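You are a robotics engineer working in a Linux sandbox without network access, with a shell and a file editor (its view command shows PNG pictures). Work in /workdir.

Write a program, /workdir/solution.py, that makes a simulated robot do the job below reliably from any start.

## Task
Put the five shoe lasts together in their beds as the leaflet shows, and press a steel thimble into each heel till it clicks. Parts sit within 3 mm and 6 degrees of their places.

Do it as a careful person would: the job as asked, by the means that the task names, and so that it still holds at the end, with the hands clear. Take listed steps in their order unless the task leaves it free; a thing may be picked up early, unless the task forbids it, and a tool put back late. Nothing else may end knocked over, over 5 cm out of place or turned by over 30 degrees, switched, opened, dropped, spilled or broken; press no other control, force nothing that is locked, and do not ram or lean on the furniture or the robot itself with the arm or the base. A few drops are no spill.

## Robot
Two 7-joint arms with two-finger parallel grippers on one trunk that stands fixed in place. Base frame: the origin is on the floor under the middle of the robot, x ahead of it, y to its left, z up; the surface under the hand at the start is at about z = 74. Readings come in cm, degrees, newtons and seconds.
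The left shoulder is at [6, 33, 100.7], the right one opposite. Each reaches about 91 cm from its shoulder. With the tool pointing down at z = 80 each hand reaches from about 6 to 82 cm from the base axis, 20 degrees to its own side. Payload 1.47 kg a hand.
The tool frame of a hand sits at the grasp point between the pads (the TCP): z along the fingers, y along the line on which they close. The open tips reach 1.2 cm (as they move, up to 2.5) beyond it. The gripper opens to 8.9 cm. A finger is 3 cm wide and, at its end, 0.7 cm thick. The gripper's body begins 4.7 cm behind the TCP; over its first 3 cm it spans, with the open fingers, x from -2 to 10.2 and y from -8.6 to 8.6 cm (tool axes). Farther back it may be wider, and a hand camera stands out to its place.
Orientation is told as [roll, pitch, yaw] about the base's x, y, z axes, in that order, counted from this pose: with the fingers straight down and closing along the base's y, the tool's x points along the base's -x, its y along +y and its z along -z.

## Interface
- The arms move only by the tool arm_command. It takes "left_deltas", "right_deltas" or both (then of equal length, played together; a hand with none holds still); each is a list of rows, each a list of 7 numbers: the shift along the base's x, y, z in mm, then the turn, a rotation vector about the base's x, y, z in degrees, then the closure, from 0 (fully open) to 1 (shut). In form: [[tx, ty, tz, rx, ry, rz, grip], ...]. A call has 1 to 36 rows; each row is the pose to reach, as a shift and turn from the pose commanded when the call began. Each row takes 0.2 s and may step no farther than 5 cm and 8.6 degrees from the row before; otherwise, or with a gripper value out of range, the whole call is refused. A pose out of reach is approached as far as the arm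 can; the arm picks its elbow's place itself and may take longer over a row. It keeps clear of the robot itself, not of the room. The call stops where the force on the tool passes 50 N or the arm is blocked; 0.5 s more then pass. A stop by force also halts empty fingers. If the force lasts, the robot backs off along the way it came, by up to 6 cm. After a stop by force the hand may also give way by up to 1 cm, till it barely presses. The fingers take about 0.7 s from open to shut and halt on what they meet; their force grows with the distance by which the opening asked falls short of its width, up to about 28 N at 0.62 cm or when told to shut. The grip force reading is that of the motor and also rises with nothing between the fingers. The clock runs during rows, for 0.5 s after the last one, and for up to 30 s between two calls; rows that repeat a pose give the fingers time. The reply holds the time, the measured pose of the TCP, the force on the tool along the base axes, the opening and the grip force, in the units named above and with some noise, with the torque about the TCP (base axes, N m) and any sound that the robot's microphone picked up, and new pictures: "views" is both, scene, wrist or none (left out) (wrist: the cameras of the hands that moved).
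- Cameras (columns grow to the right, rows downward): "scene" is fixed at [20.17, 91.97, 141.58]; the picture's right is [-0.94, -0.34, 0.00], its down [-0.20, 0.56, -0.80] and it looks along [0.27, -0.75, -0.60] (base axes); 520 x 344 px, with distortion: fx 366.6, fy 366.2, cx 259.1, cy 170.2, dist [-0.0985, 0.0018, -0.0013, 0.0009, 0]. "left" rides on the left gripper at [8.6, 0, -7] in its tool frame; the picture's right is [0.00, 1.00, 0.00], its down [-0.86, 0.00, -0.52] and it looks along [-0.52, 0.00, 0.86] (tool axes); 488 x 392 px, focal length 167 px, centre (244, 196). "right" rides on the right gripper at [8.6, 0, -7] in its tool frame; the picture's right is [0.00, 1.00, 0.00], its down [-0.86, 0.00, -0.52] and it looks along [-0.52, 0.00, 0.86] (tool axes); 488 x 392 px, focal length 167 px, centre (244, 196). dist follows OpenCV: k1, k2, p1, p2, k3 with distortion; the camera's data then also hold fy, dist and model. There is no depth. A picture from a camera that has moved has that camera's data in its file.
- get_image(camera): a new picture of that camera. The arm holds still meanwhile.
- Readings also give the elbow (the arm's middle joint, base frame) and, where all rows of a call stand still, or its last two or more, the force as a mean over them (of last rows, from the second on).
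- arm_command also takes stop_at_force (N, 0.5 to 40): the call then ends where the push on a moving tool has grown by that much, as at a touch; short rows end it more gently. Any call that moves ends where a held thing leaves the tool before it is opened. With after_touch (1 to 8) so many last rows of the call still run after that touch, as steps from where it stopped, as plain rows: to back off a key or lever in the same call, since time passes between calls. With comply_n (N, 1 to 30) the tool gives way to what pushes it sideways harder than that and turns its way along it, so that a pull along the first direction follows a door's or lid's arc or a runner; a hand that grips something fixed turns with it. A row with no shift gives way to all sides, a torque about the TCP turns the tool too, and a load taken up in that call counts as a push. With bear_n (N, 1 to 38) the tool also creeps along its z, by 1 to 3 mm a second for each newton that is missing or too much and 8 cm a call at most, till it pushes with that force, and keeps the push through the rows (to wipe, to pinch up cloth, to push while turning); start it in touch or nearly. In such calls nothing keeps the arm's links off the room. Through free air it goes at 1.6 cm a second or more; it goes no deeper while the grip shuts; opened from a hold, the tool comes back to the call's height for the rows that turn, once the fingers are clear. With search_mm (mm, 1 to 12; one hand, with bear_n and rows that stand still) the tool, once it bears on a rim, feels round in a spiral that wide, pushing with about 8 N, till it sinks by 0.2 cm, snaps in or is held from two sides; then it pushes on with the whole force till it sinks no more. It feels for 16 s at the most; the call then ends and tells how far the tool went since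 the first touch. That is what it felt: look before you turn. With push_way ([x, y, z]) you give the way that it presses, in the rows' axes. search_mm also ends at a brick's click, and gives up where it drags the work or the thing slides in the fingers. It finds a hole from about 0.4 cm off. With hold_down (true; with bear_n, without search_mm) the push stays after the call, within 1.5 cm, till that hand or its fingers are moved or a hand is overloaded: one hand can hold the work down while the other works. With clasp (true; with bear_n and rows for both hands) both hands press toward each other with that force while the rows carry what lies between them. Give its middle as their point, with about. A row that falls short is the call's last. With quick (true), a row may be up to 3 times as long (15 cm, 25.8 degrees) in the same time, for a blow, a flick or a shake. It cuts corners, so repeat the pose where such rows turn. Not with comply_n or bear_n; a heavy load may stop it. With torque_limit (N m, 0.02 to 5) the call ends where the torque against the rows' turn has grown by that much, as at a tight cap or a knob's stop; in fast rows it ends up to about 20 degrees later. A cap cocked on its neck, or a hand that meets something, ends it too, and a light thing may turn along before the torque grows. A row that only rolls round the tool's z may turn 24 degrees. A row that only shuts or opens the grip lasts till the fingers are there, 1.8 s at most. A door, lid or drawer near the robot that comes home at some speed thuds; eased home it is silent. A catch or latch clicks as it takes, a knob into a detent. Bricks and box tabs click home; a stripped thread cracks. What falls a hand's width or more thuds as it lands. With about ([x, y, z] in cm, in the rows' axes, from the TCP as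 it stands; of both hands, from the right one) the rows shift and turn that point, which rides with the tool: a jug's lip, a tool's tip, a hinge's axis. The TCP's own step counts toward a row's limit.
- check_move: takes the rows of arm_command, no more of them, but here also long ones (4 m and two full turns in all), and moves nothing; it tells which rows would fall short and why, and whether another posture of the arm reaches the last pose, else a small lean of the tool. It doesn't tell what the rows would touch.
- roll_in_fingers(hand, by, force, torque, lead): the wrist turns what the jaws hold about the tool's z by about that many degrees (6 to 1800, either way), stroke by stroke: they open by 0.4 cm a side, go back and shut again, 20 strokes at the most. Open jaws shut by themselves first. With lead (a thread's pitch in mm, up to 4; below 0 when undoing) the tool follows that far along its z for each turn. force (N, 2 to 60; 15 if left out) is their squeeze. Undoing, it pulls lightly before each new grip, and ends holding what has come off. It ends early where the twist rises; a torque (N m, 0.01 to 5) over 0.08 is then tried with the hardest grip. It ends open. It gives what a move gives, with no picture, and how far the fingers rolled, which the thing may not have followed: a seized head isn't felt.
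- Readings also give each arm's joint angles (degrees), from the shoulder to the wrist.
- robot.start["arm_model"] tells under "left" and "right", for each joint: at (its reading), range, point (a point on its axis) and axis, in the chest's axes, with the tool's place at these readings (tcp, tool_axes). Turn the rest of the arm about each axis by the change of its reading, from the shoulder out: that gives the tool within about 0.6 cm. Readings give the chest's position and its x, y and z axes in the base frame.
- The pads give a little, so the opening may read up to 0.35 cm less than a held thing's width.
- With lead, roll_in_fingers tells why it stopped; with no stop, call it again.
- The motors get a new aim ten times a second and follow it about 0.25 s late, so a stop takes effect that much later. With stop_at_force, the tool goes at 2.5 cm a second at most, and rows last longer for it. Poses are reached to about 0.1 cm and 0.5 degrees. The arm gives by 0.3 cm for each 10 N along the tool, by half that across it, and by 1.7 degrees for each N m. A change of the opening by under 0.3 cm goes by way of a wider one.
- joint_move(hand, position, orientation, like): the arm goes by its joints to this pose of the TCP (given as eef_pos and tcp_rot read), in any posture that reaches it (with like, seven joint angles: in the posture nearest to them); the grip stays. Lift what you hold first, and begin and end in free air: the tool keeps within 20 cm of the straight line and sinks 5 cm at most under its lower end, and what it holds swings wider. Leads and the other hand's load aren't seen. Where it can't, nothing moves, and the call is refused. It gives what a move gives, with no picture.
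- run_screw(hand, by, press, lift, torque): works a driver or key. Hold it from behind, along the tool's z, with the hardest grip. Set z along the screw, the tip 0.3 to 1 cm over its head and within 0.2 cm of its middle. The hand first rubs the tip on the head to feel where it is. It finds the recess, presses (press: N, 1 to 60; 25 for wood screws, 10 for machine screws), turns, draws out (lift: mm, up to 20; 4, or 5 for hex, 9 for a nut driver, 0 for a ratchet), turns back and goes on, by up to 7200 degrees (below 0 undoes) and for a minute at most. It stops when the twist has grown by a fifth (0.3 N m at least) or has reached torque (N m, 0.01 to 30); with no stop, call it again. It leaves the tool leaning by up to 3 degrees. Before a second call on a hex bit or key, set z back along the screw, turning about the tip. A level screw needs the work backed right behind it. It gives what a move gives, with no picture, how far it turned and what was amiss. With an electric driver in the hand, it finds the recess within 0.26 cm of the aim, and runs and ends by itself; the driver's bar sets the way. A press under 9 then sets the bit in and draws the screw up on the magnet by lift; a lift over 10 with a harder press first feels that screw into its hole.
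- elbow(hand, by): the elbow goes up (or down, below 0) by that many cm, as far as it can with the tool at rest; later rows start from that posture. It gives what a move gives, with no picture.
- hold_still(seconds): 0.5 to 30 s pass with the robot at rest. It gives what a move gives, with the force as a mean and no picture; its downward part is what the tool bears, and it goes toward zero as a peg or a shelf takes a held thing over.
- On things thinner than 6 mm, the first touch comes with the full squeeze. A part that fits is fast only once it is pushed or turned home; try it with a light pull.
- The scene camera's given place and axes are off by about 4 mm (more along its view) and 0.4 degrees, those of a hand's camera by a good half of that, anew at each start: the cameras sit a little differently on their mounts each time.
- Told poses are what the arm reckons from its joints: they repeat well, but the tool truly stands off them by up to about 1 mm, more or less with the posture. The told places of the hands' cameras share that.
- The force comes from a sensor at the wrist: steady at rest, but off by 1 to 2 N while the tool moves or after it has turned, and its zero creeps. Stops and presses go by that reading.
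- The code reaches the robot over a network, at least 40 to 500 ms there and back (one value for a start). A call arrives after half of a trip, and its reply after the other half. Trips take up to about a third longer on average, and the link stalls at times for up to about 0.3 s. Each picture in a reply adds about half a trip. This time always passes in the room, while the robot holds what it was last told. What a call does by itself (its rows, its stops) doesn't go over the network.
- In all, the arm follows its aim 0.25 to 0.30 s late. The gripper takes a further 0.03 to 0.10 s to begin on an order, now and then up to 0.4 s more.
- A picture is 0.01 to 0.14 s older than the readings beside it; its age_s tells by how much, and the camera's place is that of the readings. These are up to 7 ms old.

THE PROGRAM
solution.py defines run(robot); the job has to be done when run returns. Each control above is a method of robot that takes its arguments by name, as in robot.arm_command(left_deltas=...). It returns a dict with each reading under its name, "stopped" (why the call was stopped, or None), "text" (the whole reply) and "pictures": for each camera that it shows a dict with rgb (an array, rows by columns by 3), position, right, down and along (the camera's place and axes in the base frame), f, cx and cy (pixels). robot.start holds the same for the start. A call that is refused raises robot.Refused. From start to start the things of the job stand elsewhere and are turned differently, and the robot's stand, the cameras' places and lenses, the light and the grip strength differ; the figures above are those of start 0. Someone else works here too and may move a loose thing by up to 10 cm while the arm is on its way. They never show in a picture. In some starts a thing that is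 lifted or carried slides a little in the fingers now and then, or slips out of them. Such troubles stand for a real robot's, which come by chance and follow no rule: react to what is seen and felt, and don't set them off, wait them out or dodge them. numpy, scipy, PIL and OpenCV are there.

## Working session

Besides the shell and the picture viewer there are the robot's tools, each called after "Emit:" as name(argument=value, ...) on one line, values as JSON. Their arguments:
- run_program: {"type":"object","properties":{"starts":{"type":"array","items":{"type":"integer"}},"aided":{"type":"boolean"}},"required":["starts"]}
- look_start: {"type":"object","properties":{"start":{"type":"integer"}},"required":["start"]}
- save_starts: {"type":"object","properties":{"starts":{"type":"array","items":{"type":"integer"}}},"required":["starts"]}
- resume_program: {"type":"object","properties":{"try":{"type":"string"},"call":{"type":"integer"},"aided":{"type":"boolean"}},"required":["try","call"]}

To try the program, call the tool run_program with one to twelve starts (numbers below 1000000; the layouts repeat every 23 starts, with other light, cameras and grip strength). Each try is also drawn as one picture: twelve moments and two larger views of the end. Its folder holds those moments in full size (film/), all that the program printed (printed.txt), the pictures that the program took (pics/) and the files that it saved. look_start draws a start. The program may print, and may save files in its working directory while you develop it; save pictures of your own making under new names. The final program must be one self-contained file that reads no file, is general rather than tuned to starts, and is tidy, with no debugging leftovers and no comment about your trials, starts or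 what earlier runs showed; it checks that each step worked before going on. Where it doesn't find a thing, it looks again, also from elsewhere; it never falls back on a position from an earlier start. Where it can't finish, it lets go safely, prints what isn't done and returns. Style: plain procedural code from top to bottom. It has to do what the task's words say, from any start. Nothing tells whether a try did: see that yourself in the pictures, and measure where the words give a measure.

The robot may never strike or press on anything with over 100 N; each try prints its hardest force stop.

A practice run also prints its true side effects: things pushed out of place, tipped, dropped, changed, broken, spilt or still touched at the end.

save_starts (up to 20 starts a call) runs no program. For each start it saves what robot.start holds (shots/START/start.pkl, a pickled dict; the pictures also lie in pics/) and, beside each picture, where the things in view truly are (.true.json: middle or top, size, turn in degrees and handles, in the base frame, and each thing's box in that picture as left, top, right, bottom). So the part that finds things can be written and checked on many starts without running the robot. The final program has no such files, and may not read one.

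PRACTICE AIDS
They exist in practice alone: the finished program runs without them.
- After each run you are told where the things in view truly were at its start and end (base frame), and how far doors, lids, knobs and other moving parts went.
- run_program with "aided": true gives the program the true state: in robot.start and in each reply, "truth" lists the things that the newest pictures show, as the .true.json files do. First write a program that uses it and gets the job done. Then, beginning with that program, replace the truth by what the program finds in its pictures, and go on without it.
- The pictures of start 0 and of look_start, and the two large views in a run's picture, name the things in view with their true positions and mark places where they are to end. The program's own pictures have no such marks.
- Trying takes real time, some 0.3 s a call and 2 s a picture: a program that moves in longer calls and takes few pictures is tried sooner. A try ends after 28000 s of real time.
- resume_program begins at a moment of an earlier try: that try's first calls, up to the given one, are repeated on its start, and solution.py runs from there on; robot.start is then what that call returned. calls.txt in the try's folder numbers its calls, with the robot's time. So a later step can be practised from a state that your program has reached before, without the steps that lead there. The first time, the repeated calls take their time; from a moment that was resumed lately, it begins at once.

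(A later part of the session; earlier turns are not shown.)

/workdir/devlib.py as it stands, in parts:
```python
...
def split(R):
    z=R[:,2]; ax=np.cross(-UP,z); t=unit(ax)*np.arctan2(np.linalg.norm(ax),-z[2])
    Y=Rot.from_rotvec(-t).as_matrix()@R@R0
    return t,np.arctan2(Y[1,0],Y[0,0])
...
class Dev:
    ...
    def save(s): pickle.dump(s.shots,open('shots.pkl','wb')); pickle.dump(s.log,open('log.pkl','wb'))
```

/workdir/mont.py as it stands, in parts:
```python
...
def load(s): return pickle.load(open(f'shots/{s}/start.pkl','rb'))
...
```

Emit:
run_program(starts=[112,113,114,115,116,117,118,119,120,121,122,123])

```text
start 112: the program ran to its end; ended at 680 s after 457 calls; force stops 0; side effects: none; picture: runs/034_start112/film.png
truly, at the start (base frame, cm): yellow last forepart middle [63.3, 30.5, 76.7], turned -85.0 degrees; yellow last heel middle [55.7, -27.0, 76.8], turned 132.0 degrees; green last forepart middle [49.1, 25.1, 76.7], turned 150.0 degrees; green last heel middle [79.9, -3.2, 76.8], turned -156.0 degrees; orange last forepart middle [60.5, 50.5, 76.7], turned 75.0 degrees; orange last heel middle [68.8, -34.0, 76.8], turned -101.0 degrees; blue last forepart middle [76.2, 30.7, 76.7], turned -100.0 degrees; blue last heel middle [75.2, -22.3, 76.8], turned 129.0 degrees; red last forepart middle [45.9, 37.6, 76.7], turned -89.0 degrees; red last heel middle [58.3, -36.9, 76.8], turned 17.0 degrees; steel thimble middle [76.4, 3.6, 75.4], turned 3.0 degrees; steel thimble middle [53.1, -19.9, 75.4], turned 140.0 degrees; steel thimble middle [45.2, -16.8, 75.4], turned -68.0 degrees; steel thimble middle [67.6, -23.1, 75.4], turned 20.0 degrees; steel thimble middle [43.0, 7.5, 75.4], turned 142.0 degrees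; thimble block middle [47.5, 3.0, 74.8], turned -90.0 degrees
truly, at the end (base frame, cm): yellow last forepart middle [66.0, 17.8, 77.9], turned -90.0 degrees; yellow last heel middle [59.2, 17.9, 78.0], turned -90.0 degrees; green last forepart middle [66.4, 10.4, 77.9], turned -90.0 degrees; green last heel middle [59.3, 10.4, 78.0], turned -90.0 degrees; orange last forepart middle [66.7, 3.0, 77.9], turned -90.0 degrees; orange last heel middle [59.2, 3.0, 78.0], turned -89.0 degrees; blue last forepart middle [67.4, -4.4, 77.9], turned -90.0 degrees; blue last heel middle [59.6, -4.3, 78.0], turned -90.0 degrees; red last forepart middle [67.7, -11.8, 77.9], turned -90.0 degrees; red last heel middle [59.6, -11.6, 78.0], turned -90.0 degrees; steel thimble middle [58.8, 10.3, 79.7], turned -104.0 degrees; steel thimble middle [58.8, -4.4, 79.7], turned 25.0 degrees; steel thimble middle [58.6, 2.9, 79.7], turned -42.0 degrees; steel thimble middle [58.7, -11.7, 79.7], turned -71.0 degrees; steel thimble middle [58.9, 17.8, 79.7], turned -13.0 degrees
All five lasts are together in their beds, each with its thimble clicked in.

start 113: the program ran to its end; ended at 1049 s after 617 calls; force stops 0; side effects: none; picture: runs/034_start113/film.png
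truly, at the start (base frame, cm): yellow last forepart middle [80.7, 34.4, 76.7], turned 12.0 degrees; yellow last heel middle [51.9, -10.9, 76.8], turned -87.0 degrees; green last forepart middle [52.2, 54.2, 76.7], turned -167.0 degrees; green last heel middle [68.2, -22.9, 76.8], turned 44.0 degrees; orange last forepart middle [88.0, 49.7, 76.7], turned 25.0 degrees; orange last heel middle [57.2, -24.7, 76.8], turned 78.0 degrees; blue last forepart middle [52.4, 39.7, 76.7], turned -43.0 degrees; blue last heel middle [85.9, -20.6, 76.8], turned 139.0 degrees; red last forepart middle [68.7, 46.2, 76.7], turned 56.0 degrees; red last heel middle [53.4, -33.8, 76.8], turned 162.0 degrees; steel thimble middle [57.3, 31.5, 75.4], turned -18.0 degrees; steel thimble middle [53.5, 26.6, 75.4], turned -175.0 degrees; steel thimble middle [68.4, 35.0, 75.4], turned -78.0 degrees; steel thimble middle [57.9, 16.7, 75.4], turned -67.0 degrees; steel thimble middle [57.6, -3.1, 75.4], turned -72.0 degrees; thimble block middle [52.5, 8.0, 74.8], turned -90.0 degrees
truly, at the end (base frame, cm): yellow last forepart middle [70.9, 22.8, 77.9], turned -90.0 degrees; yellow last heel middle [64.2, 22.8, 78.0], turned -90.0 degrees; green last forepart middle [71.4, 15.4, 77.9], turned -90.0 degrees; green last heel middle [64.4, 15.6, 78.0], turned -90.0 degrees; orange last forepart middle [71.9, 8.0, 77.9], turned -90.0 degrees; orange last heel middle [64.5, 8.1, 78.0], turned -90.0 degrees; blue last forepart middle [72.3, 0.6, 77.9], turned -90.0 degrees; blue last heel middle [64.5, 0.7, 78.0], turned -90.0 degrees; red last forepart middle [72.8, -6.8, 77.9], turned -90.0 degrees; red last heel middle [64.7, -6.7, 78.0], turned -90.0 degrees; steel thimble middle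 [63.9, 15.5, 79.7], turned 112.0 degrees; steel thimble middle [63.9, 8.0, 79.7], turned -71.0 degrees; steel thimble middle [63.8, 22.8, 79.7], turned 133.0 degrees; steel thimble middle [63.7, 0.6, 79.7], turned 53.0 degrees
At 113 s a thing slipped out of the fingers.
At 668 s a thing slipped out of the fingers.
All five lasts are together in their beds, each with its thimble clicked in.

start 114: the program ran to its end; ended at 692 s after 467 calls; force stops 0; side effects: none; picture: runs/034_start114/film.png
truly, at the start (base frame, cm): yellow last forepart middle [65.0, 33.2, 76.7], turned 176.0 degrees; yellow last heel middle [63.5, -25.3, 76.8], turned -88.0 degrees; green last forepart middle [50.1, 22.3, 76.7], turned -78.0 degrees; green last heel middle [50.6, -35.1, 76.8], turned 87.0 degrees; orange last forepart middle [44.3, 43.5, 76.7], turned -99.0 degrees; orange last heel middle [71.7, -0.8, 76.8], turned -136.0 degrees; blue last forepart middle [78.9, 24.7, 76.7], turned -176.0 degrees; blue last heel middle [43.6, -24.9, 76.8], turned -46.0 degrees; red last forepart middle [43.1, 31.8, 76.7], turned -101.0 degrees; red last heel middle [67.3, -34.2, 76.8], turned 170.0 degrees; steel thimble middle [45.3, 15.9, 75.4], turned 31.0 degrees; steel thimble middle [69.4, -9.2, 75.4], turned 134.0 degrees; steel thimble middle [37.1, 7.3, 75.4], turned -176.0 degrees; steel thimble middle [38.5, 14.4, 75.4], turned -67.0 degrees; steel thimble middle [54.8, -29.3, 75.4], turned -80.0 degrees; thimble block middle [42.5, -2.0, 74.8], turned -90.0 degrees
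truly, at the end (base frame, cm): yellow last forepart middle [60.9, 12.8, 77.9], turned -90.0 degrees; yellow last heel middle [54.2, 12.9, 78.0], turned -90.0 degrees; green last forepart middle [61.4, 5.4, 77.9], turned -90.0 degrees; green last heel middle [54.3, 5.5, 78.0], turned -90.0 degrees; orange last forepart middle [61.7, -2.0, 77.9], turned -90.0 degrees; orange last heel middle [54.3, -1.8, 78.0], turned -91.0 degrees; blue last forepart middle [62.4, -9.4, 77.9], turned -90.0 degrees; blue last heel middle [54.6, -9.2, 78.0], turned -90.0 degrees; red last forepart middle [62.8, -16.8, 77.9], turned -90.0 degrees; red last heel middle [54.7, -16.7, 78.0], turned -90.0 degrees; steel thimble middle [53.8, 12.9, 79.7], turned 167.0 degrees; steel thimble middle [53.8, -9.3, 79.7], turned 132.0 degrees; steel thimble middle [53.7, -1.9, 79.7], turned -35.0 degrees; steel thimble middle [53.7, 5.4, 79.7], turned -76.0 degrees; steel thimble middle [53.8, -16.8, 79.7], turned 168.0 degrees; cream jar middle [44.5, 54.5, 75.5], turned -90.0 degrees
All five lasts are together in their beds, each with its thimble clicked in.

start 115: the program ran to its end; ended at 705 s after 426 calls; force stops 0; side effects: none; picture: runs/034_start115/film.png
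truly, at the start (base frame, cm): yellow last forepart middle [74.2, 13.6, 76.7], turned -166.0 degrees; yellow last heel middle [64.8, -33.2, 76.8], turned 83.0 degrees; green last forepart middle [41.8, 48.5, 76.7], turned -148.0 degrees; green last heel middle [44.4, -25.2, 76.8], turned 121.0 degrees; orange last forepart middle [64.1, 49.5, 76.7], turned 71.0 degrees; orange last heel middle [80.5, -32.3, 76.8], turned 159.0 degrees; blue last forepart middle [57.4, 27.6, 76.7], turned -168.0 degrees; blue last heel middle [67.4, -21.8, 76.8], turned -171.0 degrees; red last forepart middle [60.2, 38.5, 76.7], turned -79.0 degrees; red last heel middle [53.8, -24.2, 76.8], turned 83.0 degrees; steel thimble middle [38.8, -1.5, 74.7], turned 96.0 degrees; steel thimble middle [39.2, 32.2, 75.4], turned 155.0 degrees; steel thimble middle [37.4, -6.0, 75.4], turned -29.0 degrees; steel thimble middle [40.2, 26.3, 75.4], turned -5.0 degrees; steel thimble middle [42.1, 15.9, 75.4], turned 168.0 degrees; thimble block middle [43.7, -2.5, 74.8], turned -88.0 degrees
truly, at the end (base frame, cm): yellow last forepart middle [61.0, 17.8, 77.9], turned -90.0 degrees; yellow last heel middle [54.2, 17.9, 78.0], turned -90.0 degrees; green last forepart middle [61.4, 10.5, 77.9], turned -90.0 degrees; green last heel middle [54.3, 10.5, 78.0], turned -89.0 degrees; orange last forepart middle [61.8, 3.0, 77.9], turned -89.0 degrees; orange last heel middle [54.4, 3.0, 78.0], turned -90.0 degrees; blue last forepart middle [62.3, -4.4, 77.9], turned -90.0 degrees; blue last heel middle [54.6, -4.3, 78.0], turned -90.0 degrees; red last forepart middle [62.9, -11.8, 77.9], turned -90.0 degrees; red last heel middle [54.8, -11.6, 78.0], turned -91.0 degrees; steel thimble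 middle [53.8, -11.7, 79.7], turned 7.0 degrees; steel thimble middle [53.8, 17.8, 79.7], turned 140.0 degrees; steel thimble middle [53.8, -4.4, 79.7], turned 47.0 degrees; steel thimble middle [53.8, 10.4, 79.7], turned 7.0 degrees; steel thimble middle [53.7, 2.9, 79.7], turned 55.0 degrees; cream jar middle [44.5, 59.5, 75.5], turned -90.0 degrees
All five lasts are together in their beds, each with its thimble clicked in.

start 116: the program ran to its end; ended at 910 s after 506 calls; force stops 0; side effects: none; picture: runs/034_start116/film.png
truly, at the start (base frame, cm): yellow last forepart middle [81.2, 30.9, 76.7], turned 11.0 degrees; yellow last heel middle [57.1, -37.5, 76.8], turned 174.0 degrees; green last forepart middle [46.1, 12.2, 76.7], turned -147.0 degrees; green last heel middle [64.9, -37.6, 76.8], turned -105.0 degrees; orange last forepart middle [61.7, 32.2, 76.7], turned -4.0 degrees; orange last heel middle [79.1, -21.1, 76.8], turned -44.0 degrees; blue last forepart middle [74.3, 16.5, 76.7], turned 30.0 degrees; blue last heel middle [45.1, -25.5, 76.8], turned -103.0 degrees; red last forepart middle [51.0, 26.7, 76.7], turned -95.0 degrees; red last heel middle [74.5, -33.5, 76.8], turned -33.0 degrees; steel thimble middle [50.5, -11.9, 75.4], turned 31.0 degrees; steel thimble middle [45.4, 20.1, 75.4], turned 58.0 degrees; steel thimble middle [41.6, 21.7, 75.4], turned 19.0 degrees; steel thimble middle [45.8, -32.9, 75.4], turned -152.0 degrees; steel thimble middle [50.2, -48.5, 75.4], turned 15.0 degrees; thimble block middle [47.5, -7.0, 74.8], turned -90.0 degrees
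truly, at the end (base frame, cm): yellow last forepart middle [65.9, 7.8, 77.9], turned -90.0 degrees; yellow last heel middle [59.1, 7.9, 78.0], turned -90.0 degrees; green last forepart middle [66.4, 0.4, 77.9], turned -90.0 degrees; green last heel middle [59.3, 0.4, 78.0], turned -89.0 degrees; orange last forepart middle [66.9, -6.9, 77.9], turned -91.0 degrees; orange last heel middle [59.4, -6.8, 78.0], turned -91.0 degrees; blue last forepart middle [67.3, -14.4, 77.9], turned -90.0 degrees; blue last heel middle [59.6, -14.3, 78.0], turned -90.0 degrees; red last forepart middle [67.9, -21.8, 77.9], turned -90.0 degrees; red last heel middle [59.8, -21.7, 78.0], turned -90.0 degrees; steel thimble middle [58.7, -6.9, 79.7], turned -106.0 degrees; steel thimble middle [58.8, 0.3, 79.7], turned 166.0 degrees; steel thimble middle [58.7, 7.8, 79.7], turned -49.0 degrees; steel thimble middle [58.8, -14.4, 79.7], turned 5.0 degrees; steel thimble middle [58.8, -21.8, 79.7], turned 135.0 degrees
At 776 s a thing slipped out of the fingers.
All five lasts are together in their beds, each with its thimble clicked in.

start 117: the program ran to its end; ended at 820 s after 533 calls; force stops 0; side effects: none; picture: runs/034_start117/film.png
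truly, at the start (base frame, cm): yellow last forepart middle [66.8, 37.2, 76.7], turned 124.0 degrees; yellow last heel middle [79.2, -5.2, 76.8], turned 139.0 degrees; green last forepart middle [50.8, 23.2, 76.7], turned -81.0 degrees; green last heel middle [70.4, -30.7, 76.8], turned 63.0 degrees; orange last forepart middle [55.5, 42.1, 76.7], turned -159.0 degrees; orange last heel middle [58.1, -28.3, 76.8], turned -8.0 degrees; blue last forepart middle [66.1, 24.2, 76.7], turned -74.0 degrees; blue last heel middle [80.8, -32.8, 76.8], turned 123.0 degrees; red last forepart middle [41.6, 34.8, 76.7], turned 72.0 degrees; red last heel middle [55.8, -40.1, 76.8], turned 96.0 degrees; steel thimble middle [74.7, 10.5, 75.4], turned 57.0 degrees; steel thimble middle [49.1, 16.4, 75.4], turned 131.0 degrees; steel thimble middle [79.2, 14.6, 75.4], turned 11.0 degrees; steel thimble middle [41.9, 0.2, 75.4], turned -58.0 degrees; steel thimble middle [42.5, -20.5, 75.4], turned -106.0 degrees; thimble block middle [47.5, -2.0, 74.8], turned -90.0 degrees
truly, at the end (base frame, cm): yellow last forepart middle [66.0, 12.8, 77.9], turned -90.0 degrees; yellow last heel middle [59.2, 12.9, 78.0], turned -90.0 degrees; green last forepart middle [66.4, 5.4, 77.9], turned -90.0 degrees; green last heel middle [59.4, 5.5, 78.0], turned -90.0 degrees; orange last forepart middle [66.8, -1.9, 77.9], turned -90.0 degrees; orange last heel middle [59.3, -1.9, 78.0], turned -89.0 degrees; blue last forepart middle [67.3, -9.3, 77.9], turned -89.0 degrees; blue last heel middle [59.5, -9.3, 78.0], turned -90.0 degrees; red last forepart middle [67.9, -16.8, 77.9], turned -90.0 degrees; red last heel middle [59.8, -16.7, 78.0], turned -90.0 degrees; steel thimble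 middle [58.7, -2.0, 79.7], turned -76.0 degrees; steel thimble middle [58.8, 12.8, 79.7], turned 18.0 degrees; steel thimble middle [58.9, 5.4, 79.7], turned -66.0 degrees; steel thimble middle [58.7, -9.4, 79.7], turned -43.0 degrees; steel thimble middle [58.9, -16.8, 79.7], turned -3.0 degrees
At 408 s a thing slipped out of the fingers.
At 559 s a thing slipped out of the fingers.
All five lasts are together in their beds, each with its thimble clicked in.

start 118: the program ran to its end; ended at 687 s after 457 calls; force stops 0; side effects: none; picture: runs/034_start118/film.png
truly, at the start (base frame, cm): yellow last forepart middle [74.8, 53.3, 76.7], turned -78.0 degrees; yellow last heel middle [85.5, -1.4, 76.8], turned -27.0 degrees; green last forepart middle [54.0, 32.6, 76.7], turned -108.0 degrees; green last heel middle [49.1, -9.8, 76.8], turned -17.0 degrees; orange last forepart middle [59.5, 45.5, 76.7], turned 90.0 degrees; orange last heel middle [54.8, -18.8, 76.8], turned 21.0 degrees; blue last forepart middle [68.8, 34.9, 76.7], turned 2.0 degrees; blue last heel middle [73.0, -16.0, 76.8], turned 130.0 degrees; red last forepart middle [83.1, 39.4, 76.7], turned 86.0 degrees; red last heel middle [75.8, -27.1, 76.8], turned 18.0 degrees; steel thimble middle [47.8, 1.6, 75.4], turned 70.0 degrees; steel thimble middle [83.2, 6.5, 75.4], turned -175.0 degrees; steel thimble middle [45.7, 19.5, 75.4], turned -166.0 degrees; steel thimble middle [48.6, 26.0, 75.4], turned -95.0 degrees; steel thimble middle [47.2, 8.1, 75.4], turned -16.0 degrees; thimble block middle [52.5, 8.0, 74.8], turned -90.0 degrees
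truly, at the end (base frame, cm): yellow last forepart middle [70.9, 22.8, 77.9], turned -90.0 degrees; yellow last heel middle [64.2, 22.9, 78.0], turned -90.0 degrees; green last forepart middle [71.4, 15.4, 77.9], turned -90.0 degrees; green last heel middle [64.3, 15.5, 78.0], turned -90.0 degrees; orange last forepart middle [71.8, 8.1, 77.9], turned -90.0 degrees; orange last heel middle [64.4, 8.2, 78.0], turned -90.0 degrees; blue last forepart middle [72.4, 0.7, 77.9], turned -90.0 degrees; blue last heel middle [64.7, 0.8, 78.0], turned -90.0 degrees; red last forepart middle [72.8, -6.7, 77.9], turned -90.0 degrees; red last heel middle [64.6, -6.6, 78.0], turned -90.0 degrees; steel thimble middle [63.9, 0.7, 79.7], turned -158.0 degrees; steel thimble middle [63.8, 15.4, 79.7], turned -104.0 degrees; steel thimble middle [63.7, 8.1, 79.7], turned -14.0 degrees
All five lasts are together in their beds, each with its thimble clicked in.

start 119: the program ran to its end; ended at 729 s after 446 calls; force stops 0; side effects: none; picture: runs/034_start119/film.png
truly, at the start (base frame, cm): yellow last forepart middle [60.7, 42.4, 76.7], turned 163.0 degrees; yellow last heel middle [56.8, -23.4, 76.8], turned -100.0 degrees; green last forepart middle [37.6, 32.4, 76.7], turned 168.0 degrees; green last heel middle [70.8, -29.2, 76.8], turned 101.0 degrees; orange last forepart middle [48.4, 41.6, 76.7], turned -131.0 degrees; orange last heel middle [55.2, -36.0, 76.8], turned -34.0 degrees; blue last forepart middle [65.2, 28.2, 76.7], turned -82.0 degrees; blue last heel middle [73.4, 7.2, 76.8], turned 85.0 degrees; red last forepart middle [50.3, 30.2, 76.7], turned -79.0 degrees; red last heel middle [39.4, -22.4, 76.8], turned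 -49.0 degrees; steel thimble middle [37.4, -8.0, 75.4], turned -79.0 degrees; steel thimble middle [49.6, -19.6, 75.4], turned -71.0 degrees; steel thimble middle [48.4, -27.8, 75.4], turned 38.0 degrees; steel thimble middle [56.4, -28.7, 75.4], turned 158.0 degrees; steel thimble middle [68.2, -19.0, 75.4], turned 160.0 degrees; thimble block middle [42.5, 3.0, 74.8], turned -90.0 degrees
truly, at the end (base frame, cm): yellow last forepart middle [60.9, 17.8, 77.9], turned -90.0 degrees; yellow last heel middle [54.1, 17.9, 78.0], turned -90.0 degrees; green last forepart middle [61.4, 10.4, 77.9], turned -90.0 degrees; green last heel middle [54.3, 10.5, 78.0], turned -89.0 degrees; orange last forepart middle [61.8, 3.0, 77.9], turned -89.0 degrees; orange last heel middle [54.4, 3.0, 78.0], turned -90.0 degrees; blue last forepart middle [62.4, -4.4, 77.9], turned -89.0 degrees; blue last heel middle [54.6, -4.4, 78.0], turned -89.0 degrees; red last forepart middle [62.8, -11.8, 77.9], turned -90.0 degrees; red last heel middle [54.7, -11.7, 78.0], turned -89.0 degrees; steel thimble middle [53.7, 17.8, 79.7], turned -138.0 degrees; steel thimble middle [53.7, 2.9, 79.7], turned 68.0 degrees; steel thimble middle [53.8, -4.5, 79.7], turned -105.0 degrees; steel thimble middle [53.7, -11.8, 79.7], turned 38.0 degrees; steel thimble middle [53.8, 10.4, 79.7], turned -143.0 degrees; cream jar middle [44.5, 59.5, 75.5], turned -90.0 degrees
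All five lasts are together in their beds, each with its thimble clicked in.

start 120: the program ran to its end; ended at 1006 s after 614 calls; force stops 0; side effects: none; picture: runs/034_start120/film.png
truly, at the start (base frame, cm): yellow last forepart middle [76.7, 47.5, 76.7], turned -52.0 degrees; yellow last heel middle [53.6, -13.7, 76.8], turned -149.0 degrees; green last forepart middle [54.9, 27.7, 76.7], turned -132.0 degrees; green last heel middle [89.3, -17.1, 76.8], turned -115.0 degrees; orange last forepart middle [53.5, 51.5, 76.7], turned 172.0 degrees; orange last heel middle [83.5, -3.8, 76.8], turned 118.0 degrees; blue last forepart middle [77.3, 34.3, 76.7], turned -46.0 degrees; blue last heel middle [66.1, -18.0, 76.8], turned -21.0 degrees; red last forepart middle [53.1, 39.7, 76.7], turned -105.0 degrees; red last heel middle [71.2, -31.0, 76.8], turned -125.0 degrees; steel thimble middle [83.4, 15.1, 75.4], turned 56.0 degrees; steel thimble middle [63.0, 33.6, 75.4], turned 173.0 degrees; steel thimble middle [46.8, 0.5, 75.4], turned -108.0 degrees; steel thimble middle [56.6, 14.6, 74.7], turned 78.0 degrees; steel thimble middle [47.0, 20.2, 75.4], turned -3.0 degrees; thimble block middle [52.5, 8.0, 74.8], turned -90.0 degrees
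truly, at the end (base frame, cm): yellow last forepart middle [71.0, 22.8, 77.9], turned -90.0 degrees; yellow last heel middle [64.2, 22.8, 78.0], turned -90.0 degrees; green last forepart middle [71.4, 15.4, 77.9], turned -90.0 degrees; green last heel middle [64.3, 15.4, 78.0], turned -90.0 degrees; orange last forepart middle [71.9, 8.0, 77.9], turned -90.0 degrees; orange last heel middle [64.4, 8.1, 78.0], turned -91.0 degrees; blue last forepart middle [72.3, 0.6, 77.9], turned -90.0 degrees; blue last heel middle [64.5, 0.7, 78.0], turned -90.0 degrees; red last forepart middle [72.8, -6.8, 77.9], turned -90.0 degrees; red last heel middle [64.6, -6.7, 78.0], turned -90.0 degrees; steel thimble middle [63.8, 15.4, 79.7], turned -54.0 degrees; steel thimble middle [63.8, 8.0, 79.7], turned -97.0 degrees; steel thimble middle [63.7, -6.8, 79.7], turned 108.0 degrees; steel thimble middle [63.9, 22.8, 79.7], turned 10.0 degrees
All five lasts are together in their beds, each with its thimble clicked in.

start 121: the program ran to its end; ended at 770 s after 453 calls; force stops 0; side effects: none; picture: runs/034_start121/film.png
truly, at the start (base frame, cm): yellow last forepart middle [58.9, 24.1, 76.7], turned -88.0 degrees; yellow last heel middle [52.8, -33.0, 76.8], turned -30.0 degrees; green last forepart middle [46.1, 22.3, 76.7], turned -30.0 degrees; green last heel middle [75.0, -40.0, 76.8], turned -150.0 degrees; orange last forepart middle [67.5, 39.4, 76.7], turned 177.0 degrees; orange last heel middle [47.3, -46.5, 76.8], turned 168.0 degrees; blue last forepart middle [72.9, 22.2, 76.7], turned 62.0 degrees; blue last heel middle [63.5, -33.8, 76.8], turned 57.0 degrees; red last forepart middle [48.8, 38.9, 76.7], turned 66.0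 degrees; red last heel middle [65.4, -45.5, 76.8], turned -60.0 degrees; steel thimble middle [53.6, 17.7, 75.4], turned -139.0 degrees; steel thimble middle [52.3, 5.8, 75.4], turned 164.0 degrees; steel thimble middle [43.1, -22.3, 75.4], turned 48.0 degrees; steel thimble middle [44.3, 10.0, 75.4], turned -146.0 degrees; steel thimble middle [77.8, -5.5, 75.4], turned 93.0 degrees; thimble block middle [47.5, -7.0, 74.8], turned -90.0 degrees
truly, at the end (base frame, cm): yellow last forepart middle [65.9, 7.8, 77.9], turned -90.0 degrees; yellow last heel middle [59.1, 7.9, 78.0], turned -91.0 degrees; green last forepart middle [66.3, 0.4, 77.9], turned -90.0 degrees; green last heel middle [59.2, 0.5, 78.0], turned -90.0 degrees; orange last forepart middle [66.8, -7.0, 77.9], turned -90.0 degrees; orange last heel middle [59.4, -6.9, 78.0], turned -90.0 degrees; blue last forepart middle [67.3, -14.4, 77.9], turned -90.0 degrees; blue last heel middle [59.5, -14.3, 78.0], turned -90.0 degrees; red last forepart middle [67.7, -21.8, 77.9], turned -90.0 degrees; red last heel middle [59.6, -21.7, 78.0], turned -90.0 degrees; steel thimble middle [58.7, 7.8, 79.7], turned 71.0 degrees; steel thimble middle [58.8, -7.0, 79.7], turned -108.0 degrees; steel thimble middle [58.7, -21.8, 79.7], turned -104.0 degrees; steel thimble middle [58.7, 0.4, 79.7], turned -167.0 degrees; steel thimble middle [58.7, -14.4, 79.7], turned -137.0 degrees
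All five lasts are together in their beds, each with its thimble clicked in.

start 122: the program ran to its end; ended at 933 s after 585 calls; force stops 0; side effects: none; picture: runs/034_start122/film.png
truly, at the start (base frame, cm): yellow last forepart middle [72.6, 46.0, 76.7], turned 15.0 degrees; yellow last heel middle [72.3, -11.4, 76.8], turned 180.0 degrees; green last forepart middle [42.9, 30.7, 76.7], turned -138.0 degrees; green last heel middle [68.3, -23.9, 76.8], turned 75.0 degrees; orange last forepart middle [42.6, 44.5, 76.7], turned -121.0 degrees; orange last heel middle [73.6, 2.2, 76.8], turned -69.0 degrees; blue last forepart middle [56.1, 33.6, 76.7], turned -86.0 degrees; blue last heel middle [42.1, -17.4, 76.8], turned -5.0 degrees; red last forepart middle [56.2, 46.9, 76.7], turned -83.0 degrees; red last heel middle [53.2, -29.4, 76.8], turned 146.0 degrees; steel thimble middle [74.6, 28.3, 75.4], turned -135.0 degrees; steel thimble middle [37.6, 11.0, 75.4], turned 39.0 degrees; steel thimble middle [44.3, -10.2, 75.4], turned 0.0 degrees; steel thimble middle [40.4, -7.4, 75.4], turned 175.0 degrees; steel thimble middle [65.5, -14.5, 75.4], turned -158.0 degrees; thimble block middle [42.5, 8.0, 74.8], turned -90.0 degrees
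truly, at the end (base frame, cm): yellow last forepart middle [60.9, 22.8, 77.9], turned -90.0 degrees; yellow last heel middle [54.1, 22.9, 78.0], turned -90.0 degrees; green last forepart middle [61.4, 15.4, 77.9], turned -90.0 degrees; green last heel middle [54.3, 15.5, 78.0], turned -90.0 degrees; orange last forepart middle [61.8, 8.0, 77.9], turned -90.0 degrees; orange last heel middle [54.4, 8.1, 78.0], turned -90.0 degrees; blue last forepart middle [62.2, 0.6, 77.9], turned -89.0 degrees; blue last heel middle [54.5, 0.7, 78.0], turned -89.0 degrees; red last forepart middle [62.9, -6.8, 77.9], turned -90.0 degrees; red last heel middle [54.8, -6.6, 78.0], turned -90.0 degrees; steel thimble middle [53.7, 22.8, 79.7], turned 0.0 degrees; steel thimble middle [53.8, 15.5, 79.7], turned -106.0 degrees; steel thimble middle [53.7, 0.6, 79.7], turned 16.0 degrees; steel thimble middle [53.7, 8.0, 79.7], turned -75.0 degrees; steel thimble middle [53.9, -6.7, 79.7], turned -47.0 degrees; cream jar middle [44.5, 64.5, 75.5], turned -90.0 degrees
All five lasts are together in their beds, each with its thimble clicked in.

start 123: the program ran to its end; ended at 1484 s after 1125 calls; force stops 0; side effects: last fore25 on the floor; picture: runs/034_start123/film.png
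truly, at the start (base frame, cm): yellow last forepart middle [61.4, 36.2, 76.7], turned 92.0 degrees; yellow last heel middle [69.3, -20.4, 76.8], turned -102.0 degrees; green last forepart middle [64.8, 54.7, 76.7], turned 5.0 degrees; green last heel middle [61.2, -31.0, 76.8], turned 48.0 degrees; orange last forepart middle [48.7, 52.0, 76.7], turned -63.0 degrees; orange last heel middle [71.4, -29.3, 76.8], turned 53.0 degrees; blue last forepart middle [78.9, 44.0, 76.7], turned -76.0 degrees; blue last heel middle [56.7, -19.6, 76.8], turned -115.0 degrees; red last forepart middle [47.7, 37.5, 76.7], turned -106.0 degrees; red last heel middle [46.3, -19.1, 76.8], turned 149.0 degrees; steel thimble middle [47.3, 23.8, 75.4], turned -16.0 degrees; steel thimble middle [50.6, 30.6, 75.4], turned -45.0 degrees; steel thimble middle [75.0, 22.3, 75.4], turned 148.0 degrees; steel thimble middle [43.0, 23.7, 75.4], turned -37.0 degrees; steel thimble middle [50.7, -10.2, 75.4], turned -30.0 degrees; thimble block middle [47.5, 8.0, 74.8], turned -90.0 degrees
truly, at the end (base frame, cm): yellow last forepart middle [65.9, 22.8, 77.9], turned -90.0 degrees; yellow last heel middle [59.1, 22.9, 78.0], turned -90.0 degrees; green last forepart middle [66.4, 15.4, 77.9], turned -90.0 degrees; green last heel middle [59.4, 15.5, 78.0], turned -90.0 degrees; orange last heel middle [59.4, 8.1, 78.0], turned -90.0 degrees; blue last heel middle [59.5, 0.7, 78.0], turned -89.0 degrees; red last forepart middle [10.0, 28.1, 2.7], turned 134.0 degrees; red last heel middle [46.3, -19.1, 76.8], turned 149.0 degrees; steel thimble middle [58.8, 22.8, 79.7], turned -106.0 degrees; steel thimble middle [50.7, -10.2, 75.4], turned -30.0 degrees
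truly, parts that move: pink box left front ear turns from 90 (shut) to 0 (open) degrees: 0 at the start, 0 to 0 on the way, 0 at the end; pink box wall top turns from 90 (shut) to 0 (open) degrees: -0 at the start, -0 to -0 on the way, -0 at the end
At 193 s a thing slipped out of the fingers.
At 270 s a thing was heard to fall.
At 271 s a thing slipped out of the fingers.
At 271 s a thing was heard to fall.
At 627 s a thing slipped out of the fingers.
Not done: the red forepart is not in its bed; the red heel is not in its bed; no thimble has clicked into the red heel
```

```bash
cd /workdir && awk '$2>235 && $2<290' runs/034_start123/calls.txt; python3 - <<'E'
import glob,json
fs=sorted(glob.glob('runs/034_start123/pics/*.json'),key=lambda p:int(p.split('/')[-1].split('_')[0]))
print(open(fs[40]).read()[:600])
for f in fs:
    n=int(f.split('/')[-1].split('_')[0])
    if 130<n<200:
        d=json.load(open(f));print(f.split('/')[-1],{k:d[k] for k in d if k in('position','time_s','along')})
E
```

```text
156 236.0 s arm_command
157 236.1 s get_image
158 237.4 s arm_command
159 238.2 s arm_command
160 240.0 s arm_command
161 240.1 s get_image
162 242.8 s joint_move
163 242.9 s get_image
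164 246.4 s arm_command
165 249.7 s arm_command
166 250.8 s arm_command
167 253.6 s arm_command
168 253.6 s get_image
169 254.9 s arm_command
170 257.0 s joint_move
171 260.2 s joint_move
172 260.3 s get_image
173 265.0 s arm_command
174 265.1 s get_image
175 266.2 s arm_command
176 267.1 s arm_command
177 268.9 s arm_command
178 269.0 s get_image
179 270.2 s joint_move
180 271.3 s joint_move
181 272.9 s arm_command
182 274.0 s joint_move
183 275.2 s arm_command
184 275.3 s get_image
185 277.0 s arm_command
186 277.1 s get_image
187 278.8 s arm_command
188 278.9 s get_image
189 280.3 s arm_command
190 282.7 s joint_move
191 284.9 s joint_move
192 286.1 s arm_command
193 286.2 s get_image
194 288.1 s arm_command
195 288.2 s get_image
{"position": [70.65, 36.62, 83.88], "right": [0.0372, -0.9993, 0.0038], "down": [-0.8546, -0.0299, 0.5185], "along": [-0.518, -0.0227, -0.855], "f": 167.4, "cx": 244.0, "cy": 196.0, "age_s": 0.035}
133_left.json {'position': [51.29, 43.23, 90.83], 'along': [0.449, 0.2572, -0.8557]}
136_left.json {'position': [66.15, 51.74, 91.03], 'along': [-0.4482, -0.2615, -0.8549]}
139_left.json {'position': [66.18, 51.83, 83.93], 'along': [-0.4511, -0.2598, -0.8538]}
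143_left.json {'position': [66.16, 51.88, 86.4], 'along': [-0.4515, -0.2597, -0.8536]}
152_left.json {'position': [66.37, 16.33, 95.05], 'along': [0.256, 0.4471, -0.8571]}
154_left.json {'position': [58.29, 16.22, 94.06], 'along': [0.2585, 0.4474, -0.8562]}
156_left.json {'position': [54.27, 23.19, 95.03], 'along': [0.2587, 0.4472, -0.8561]}
160_left.json {'position': [77.64, 24.59, 91.25], 'along': [-0.6492, -0.1191, -0.7513]}
162_left.json {'position': [76.49, 24.37, 84.24], 'along': [-0.6503, -0.1132, -0.7512]}
166_left.json {'position': [76.44, 24.41, 86.72], 'along': [-0.6501, -0.1132, -0.7514]}
168_left.json {'position': [74.99, 22.72, 90.87], 'along': [-0.6515, 0.0054, -0.7586]}
171_left.json {'position': [74.98, 22.75, 84.84], 'along': [-0.6584, 0.0049, -0.7527]}
174_left.json {'position': [75.02, 22.84, 83.74], 'along': [-0.6628, 0.001, -0.7488]}
177_left.json {'position': [74.98, 22.83, 90.71], 'along': [-0.6628, 0.0007, -0.7487]}
180_left.json {'position': [55.11, 35.6, 90.95], 'along': [-0.4963, 0.1394, -0.8569]}
183_left.json {'position': [55.17, 35.6, 83.84], 'along': [-0.4992, 0.135, -0.8559]}
187_left.json {'position': [55.18, 35.57, 86.37], 'along': [-0.4993, 0.1349, -0.8559]}
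189_left.json {'position': [51.29, 38.74, 90.74], 'along': [-0.3694, -0.3818, -0.8472]}
195_left.json {'position': [51.14, 38.76, 90.78], 'along': [-0.3656, -0.3798, -0.8497]}
```

View /workdir/runs/034_start123/film.png

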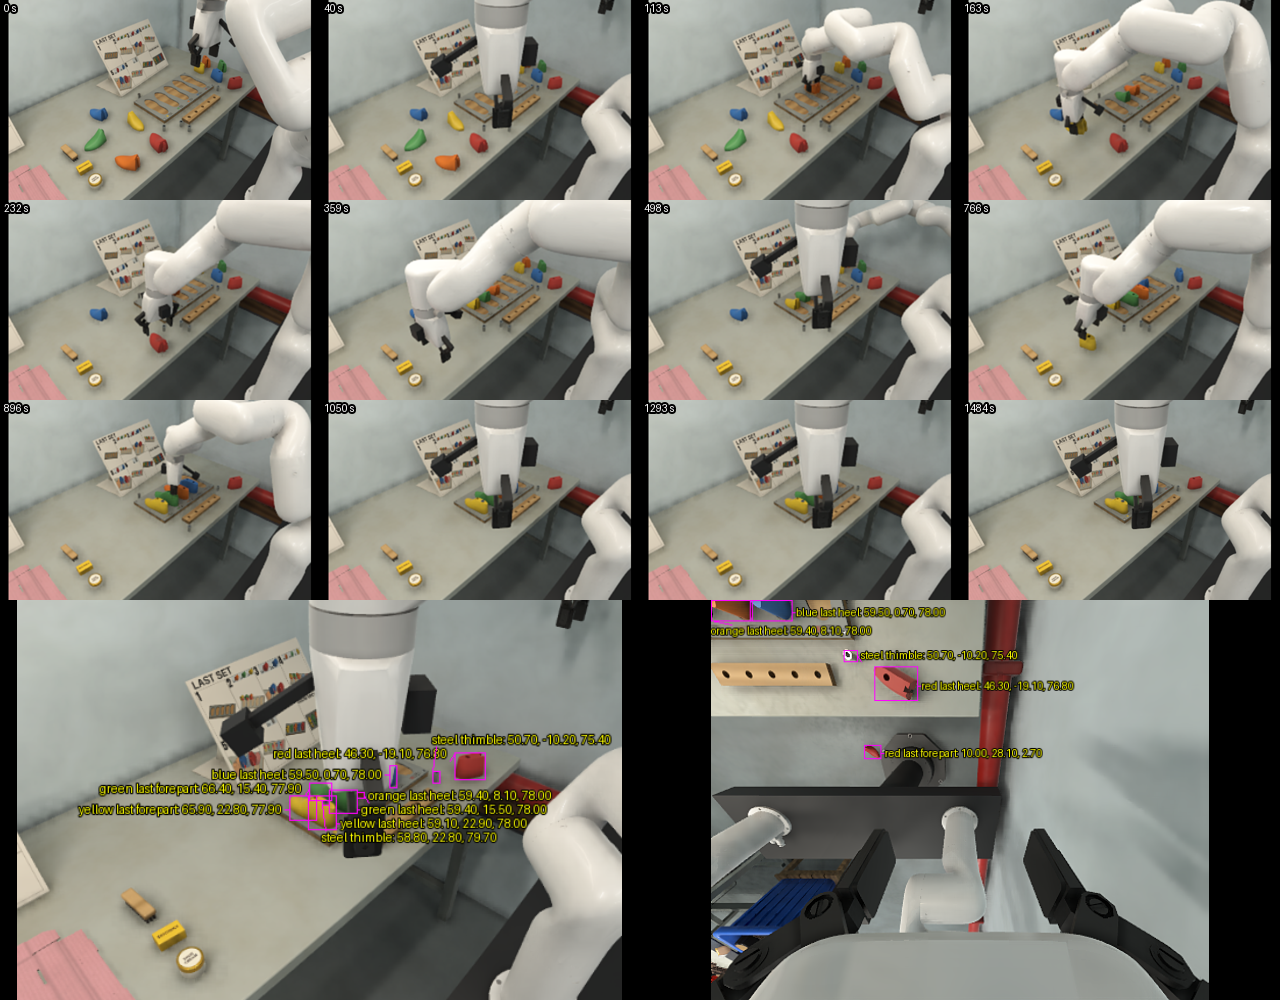

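```bash
cd /workdir && cat > /tmp/m.py <<'E'
import glob,sys
from PIL import Image,ImageDraw
fs=[f'runs/034_start123/pics/{n}_left.png' for n in (183,187,189)]
M=Image.new('RGB',(1464,392))
for i,f in enumerate(fs):
    im=Image.open(f).convert('RGB');ImageDraw.Draw(im).text((5,5),f,fill=(255,255,0));M.paste(im,(i*488,0))
M.save('v/slip123.png')
E
python3 /tmp/m.py; cat src/dev.py | head -40; grep -n -B8 -A10 "^LOST" runs/030_start57/printed.txt | sed -n 20,42p | cut -c1-190; grep -c "^LOST" runs/0[12]*/printed.txt runs/030*/printed.txt | grep -v ":0" | tr '\n' ' '
```

```text
# ---- development only
import pickle, time
SHOTS=[];TIMES={}
class Spy:
    def __init__(s,r): s.r=r; s.start=r.start; s.Refused=r.Refused; s.truth=r.start.get('truth'); s.n=0
    def __getattr__(s,name):
        def f(**k):
            t=time.time(); s.n+=1
            try: r=getattr(s.r,name)(**k)
            except s.Refused as e: print('REFUSED',name,e); raise
            finally: TIMES.setdefault(name,[]).append(time.time()-t)
            if r.get('stopped'): print('  [%d] stop:'%s.n,[r[h+'_eef_pos'] for h in HANDS if h+' hand' in r['stopped']],r['stopped'][8:90])
            for key in r:
                if 'heard' in key and r[key]: print('  [%d]'%s.n,key,r[key])
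            if r.get('truth') and r.get('pictures'): s.truth=r['truth']
            return r
        return f
_make_view=make_view
def make_view(job,hand,picture):
    v=_make_view(job,hand,picture)
    SHOTS.append(dict(hand=hand,picture=dict(picture,rgb=cv2.imencode('.png',picture['rgb'],[16,1])[1]),gap=v['gap'],truth=job['robot'].truth,tag=job.get('tag'),call=job['robot'].n)); v['n']=len(SHOTS)-1
    return v
def dump(job=None):
    pickle.dump(SHOTS,open('shots.pkl','wb'))
    if job: pickle.dump({k:v for k,v in job.items() if k in('arm_offset','mount_error','plate')},open('job.pkl','wb'))
    print({k:(len(v),round(sum(v))) for k,v in TIMES.items()})
np.set_printoptions(precision=2,suppress=True,linewidth=200)
def say(*a): print(*[round(float(x),2) if isinstance(x,float) else {k:(round(float(v),2) if isinstance(v,float) else str(v)) for k,v in x.items()} if isinstance(x,dict) else x for x in a])
def report(job,th,tag):
    if th['pose'] is None: print('   shot',len(SHOTS)-1,tag,th['name'],'lost');return
    pts=th['points'];c=apply(th['pose'],(pts.min(0)+pts.max(0))/2)
    T=[t for t in job['robot'].truth or [] if t['name'].replace(' last','').replace('steel ','')==th['name']]
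    SHOTS[-1].update(tag=tag,name=th['name'],pose=th['pose'])
    if T:
        t=min(T,key=lambda t:norm(c-t['centre']))
        print('   [%d] shot %d'%(job['robot'].n,len(SHOTS)-1),tag,th['name'],'est-true',c-t['centre'],'yaw %.1f/%.0f'%(angle_about(X,th['pose'][:3,0]*(1,1,0),Z),(t['yaw']+270)%360-180),'tilt %.1f/%s'%(tilt_of(th['pose']),t['tilt']),t['centre'])
    else: print('   [%d] shot %d'%(job['robot'].n,len(SHOTS)-1),tag,th['name'],c,'tilt %.1f'%tilt_of(th['pose']))
115:LOST blue forepart [70.57 41.08 86.45]
116-   [194] shot 68 found blue forepart [75.99 35.28 76.7 ] tilt 0.0
117-plan blue forepart {'cost': 13.88, 'hand': 'left', 'opening': 8.64, 'width': 5.44, 'square': 'True', 'direct': 'True', 'style': "('left', np.float64(5.4), 0)"} [ 0. -0. -1.] [-0.41 -0.91
118-check blue forepart 0.99 [-0.01 -0.    0.02]
119-   [197] shot 69 hover blue forepart [75.99 35.27 76.72] tilt 0.0
120-gap 5.56 5.56
121-hold 0.84 [ 0.03  0.04 -0.06] [ 0.27  1.01 -0.02] 5.56
122-   [203] shot 71 held blue forepart [75.95 35.27 79.3 ] tilt 1.0
123-hold 0.63 [-0.06 -0.01  0.04] [-1.86  2.12 -0.29] 5.56
124-   [207] shot 72 held blue forepart [67.12  0.65 84.88] tilt 2.8
125-plate [ 0.   -0.01 -0.  ] 27
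--
135-plan orange heel {'cost': 46.84, 'hand': 'left', 'opening': 8.9, 'width': 6.45, 'square': 'True', 'direct': 'False', 'style': "('left', np.float64(6.4), 30)"} [ 0.49 -0.07 -0.87] [ 0.86 
136-check orange heel 0.98 [-0.04  0.    0.  ]
137-   [218] shot 76 hover orange heel [79.73  4.31 76.81] tilt 0.0
138-gap 6.48 6.48
139-hold 0.88 [0.05 0.02 0.01] [0.01 0.65 0.01] 6.48
140-   [224] shot 78 held orange heel [79.75  4.24 79.29] tilt 0.6
141-staging 6.58 (array([58.68, 39.9 , 74.  ]), array([-0., -0., -1.]))
142-  [226] stop: [[59.93, 35.45, 85.18]] (left hand): the held thing left the tool; the commanded pose is now the measured 
143:LOST orange heel [59.87 35.45 85.21]
144-   [234] shot 81 found orange heel [79.85 26.54 75.86] tilt 100.3
145-plan orange heel {'cost': 109.6, 'hand': 'left', 'opening': 8.9, 'width': 6.45, 'square': 'False', 'direct': 'False', 'style': "('left', np.float64(6.4), 20)"} [ 0.34  0.05 -0.94] [0.89 
runs/011_start13/printed.txt:1 runs/012_start10/printed.txt:1 runs/013_start5/printed.txt:1 runs/019_start0/printed.txt:1 runs/023_start21/printed.txt:1 runs/023_start5/printed.txt:1 runs/024_start3/printed.txt:3 runs/025_start0/printed.txt:8 runs/025_start16/printed.txt:7 runs/025_start2/printed.txt:10 runs/025_start5/printed.txt:12 runs/026_start23/printed.txt:4 runs/026_start25/printed.txt:4 runs/026_start29/printed.txt:2 runs/026_start31/printed.txt:4 runs/028_start12/printed.txt:2 runs/029_start27/printed.txt:1 runs/030_start47/printed.txt:1 runs/030_start51/printed.txt:1 runs/030_start57/printed.txt:4 
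```

View /workdir/v/slip123.png

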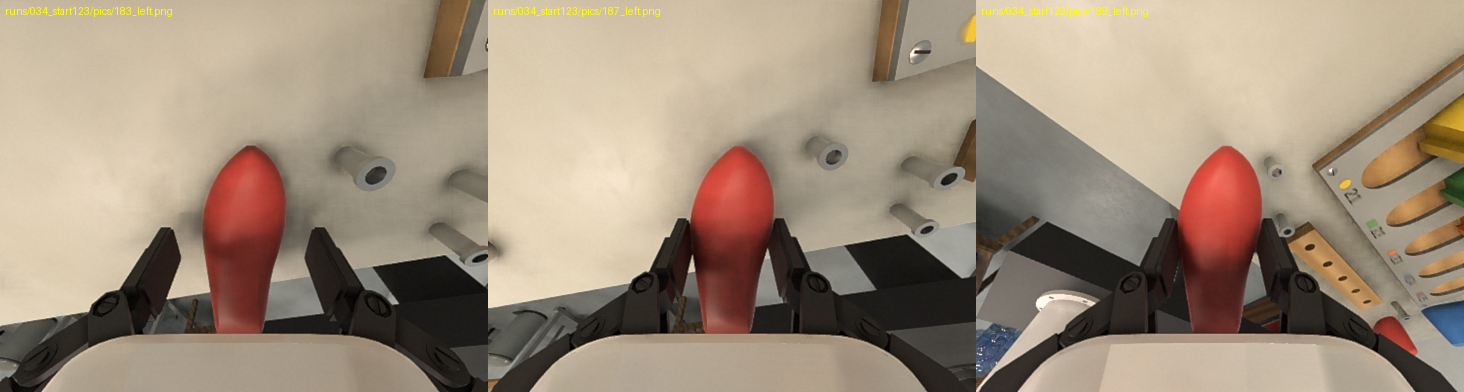

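```bash
cd /workdir && cat > /tmp/m.py <<'E'
import glob,sys,json
from PIL import Image,ImageDraw
fs=sorted(glob.glob('runs/034_start123/pics/*.png'),key=lambda p:int(p.split('/')[-1].split('_')[0]))
fs=[f for f in fs if 195<int(f.split('/')[-1].split('_')[0])][:6]
M=Image.new('RGB',(1464,784))
for i,f in enumerate(fs):
    d=json.load(open(f[:-3]+'json'));print(f,d['position'],d['along'])
    im=Image.open(f).convert('RGB');ImageDraw.Draw(im).text((5,5),f,fill=(255,255,0));M.paste(im,(i%3*488,i//3*392))
M.save('v/slip123b.png')
E
python3 /tmp/m.py; for r in 026 028 029 030; do grep -h -A2 "^LOST" runs/${r}_*/printed.txt | grep "^LOST\|found" | cut -c1-110; done
```

```text
runs/034_start123/pics/200_right.png [47.4, 34.59, 93.45] [-0.1379, -0.1379, -0.9808]
runs/034_start123/pics/202_right.png [49.12, 36.34, 86.65] [-0.138, -0.1385, -0.9807]
runs/034_start123/pics/206_right.png [49.18, 36.27, 89.15] [-0.139, -0.1369, -0.9808]
runs/034_start123/pics/213_right.png [38.33, 34.63, 95.24] [-0.1357, -0.2437, -0.9603]
runs/034_start123/pics/215_right.png [46.42, 34.58, 95.37] [-0.1352, -0.2435, -0.9604]
runs/034_start123/pics/217_right.png [50.49, 27.6, 95.33] [-0.1355, -0.2434, -0.9604]
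LOST yellow forepart [60.76 17.67 85.39]
   [114] shot 43 found yellow forepart est-true [ 0.11  0.02 -0.01] yaw -47.1/-47 tilt 0.0/0 [72.6, 15.3, 76.7
LOST blue forepart [58.54 18.72 87.82]
LOST yellow heel [ 43.39 -33.75  82.82]
   [377] shot 123 found yellow heel est-true [ 0.   -0.13 -0.  ] yaw 42.4/-151 tilt 101.1/100 [48.8, -35.9, 75
LOST red heel [ 53.55 -24.25  85.79]
   [453] shot 144 found red heel est-true [ 0.05 -0.16 -0.01] yaw -169.0/-169 tilt 0.0/0 [55.8, -23.0, 76.8]
LOST orange forepart [58.43 29.43 84.98]
   [76] shot 29 found orange forepart est-true [-0.01  0.01 -0.  ] yaw -51.7/-52 tilt 0.0/0 [58.1, 28.8, 76.7]
LOST yellow forepart [67.12 37.29 84.84]
   [138] shot 49 found yellow forepart est-true [ 0.02 -0.01 -0.02] yaw 174.4/175 tilt 0.0/0 [69.9, 35.1, 76.7
LOST blue forepart [64.95 23.92 84.85]
   [203] shot 69 found blue forepart est-true [-0.    0.04  0.05] yaw -4.3/-166 tilt 131.0/131 [64.4, 35.2, 75
LOST orange heel [ 58.76 -19.95  84.69]
   [301] shot 96 found orange heel est-true [-0.03 -0.07  0.  ] yaw 108.4/108 tilt 0.0/0 [59.2, -20.5, 78.5]
LOST red forepart [52.65 34.44 83.6 ]
   [137] shot 50 found red forepart est-true [-0.11  0.01  0.  ] yaw 134.7/135 tilt 0.0/0 [50.7, 32.9, 76.7]
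LOST red forepart [57.24 27.87 82.05]
   [155] shot 56 found red forepart est-true [-0.08  0.05 -0.02] yaw 47.7/47 tilt 0.0/0 [55.6, 30.6, 76.7]
LOST red forepart [53.71 41.54 85.33]
   [224] shot 76 found red forepart est-true [-0.12 -0.04 -0.01] yaw -2.8/-3 tilt 0.0/0 [57.0, 40.8, 76.7]
LOST yellow heel [ 69.61 -24.53  84.26]
   [544] shot 175 found yellow heel est-true [-0.03 -0.02  0.  ] yaw 14.8/15 tilt 0.0/0 [73.0, -25.2, 76.8]
LOST thimble [47.18 23.73 85.13]
LOST thimble [ 50.77 -10.1   85.45]
LOST thimble [70.74 13.95 85.06]
LOST thimble [ 54.15 -28.15 100.61]
LOST red forepart [47.4  29.87 83.76]
   [134] shot 50 found red forepart [50.2  30.3  76.69] tilt 0.0
LOST thimble [ 55.25 -36.19  95.42]
LOST thimble [ 56.57 -26.06  83.81]
LOST blue forepart [66.25  0.61 88.04]
   [175] shot 62 found blue forepart [78.43 31.56 76.71] tilt 0.0
LOST blue forepart [70.57 41.08 86.45]
   [194] shot 68 found blue forepart [75.99 35.28 76.7 ] tilt 0.0
LOST orange heel [59.87 35.45 85.21]
   [234] shot 81 found orange heel [79.85 26.54 75.86] tilt 100.3
LOST orange heel [65.88 38.27 84.06]
   [255] shot 88 found orange heel [66.62 48.6  76.04] tilt 100.3
```

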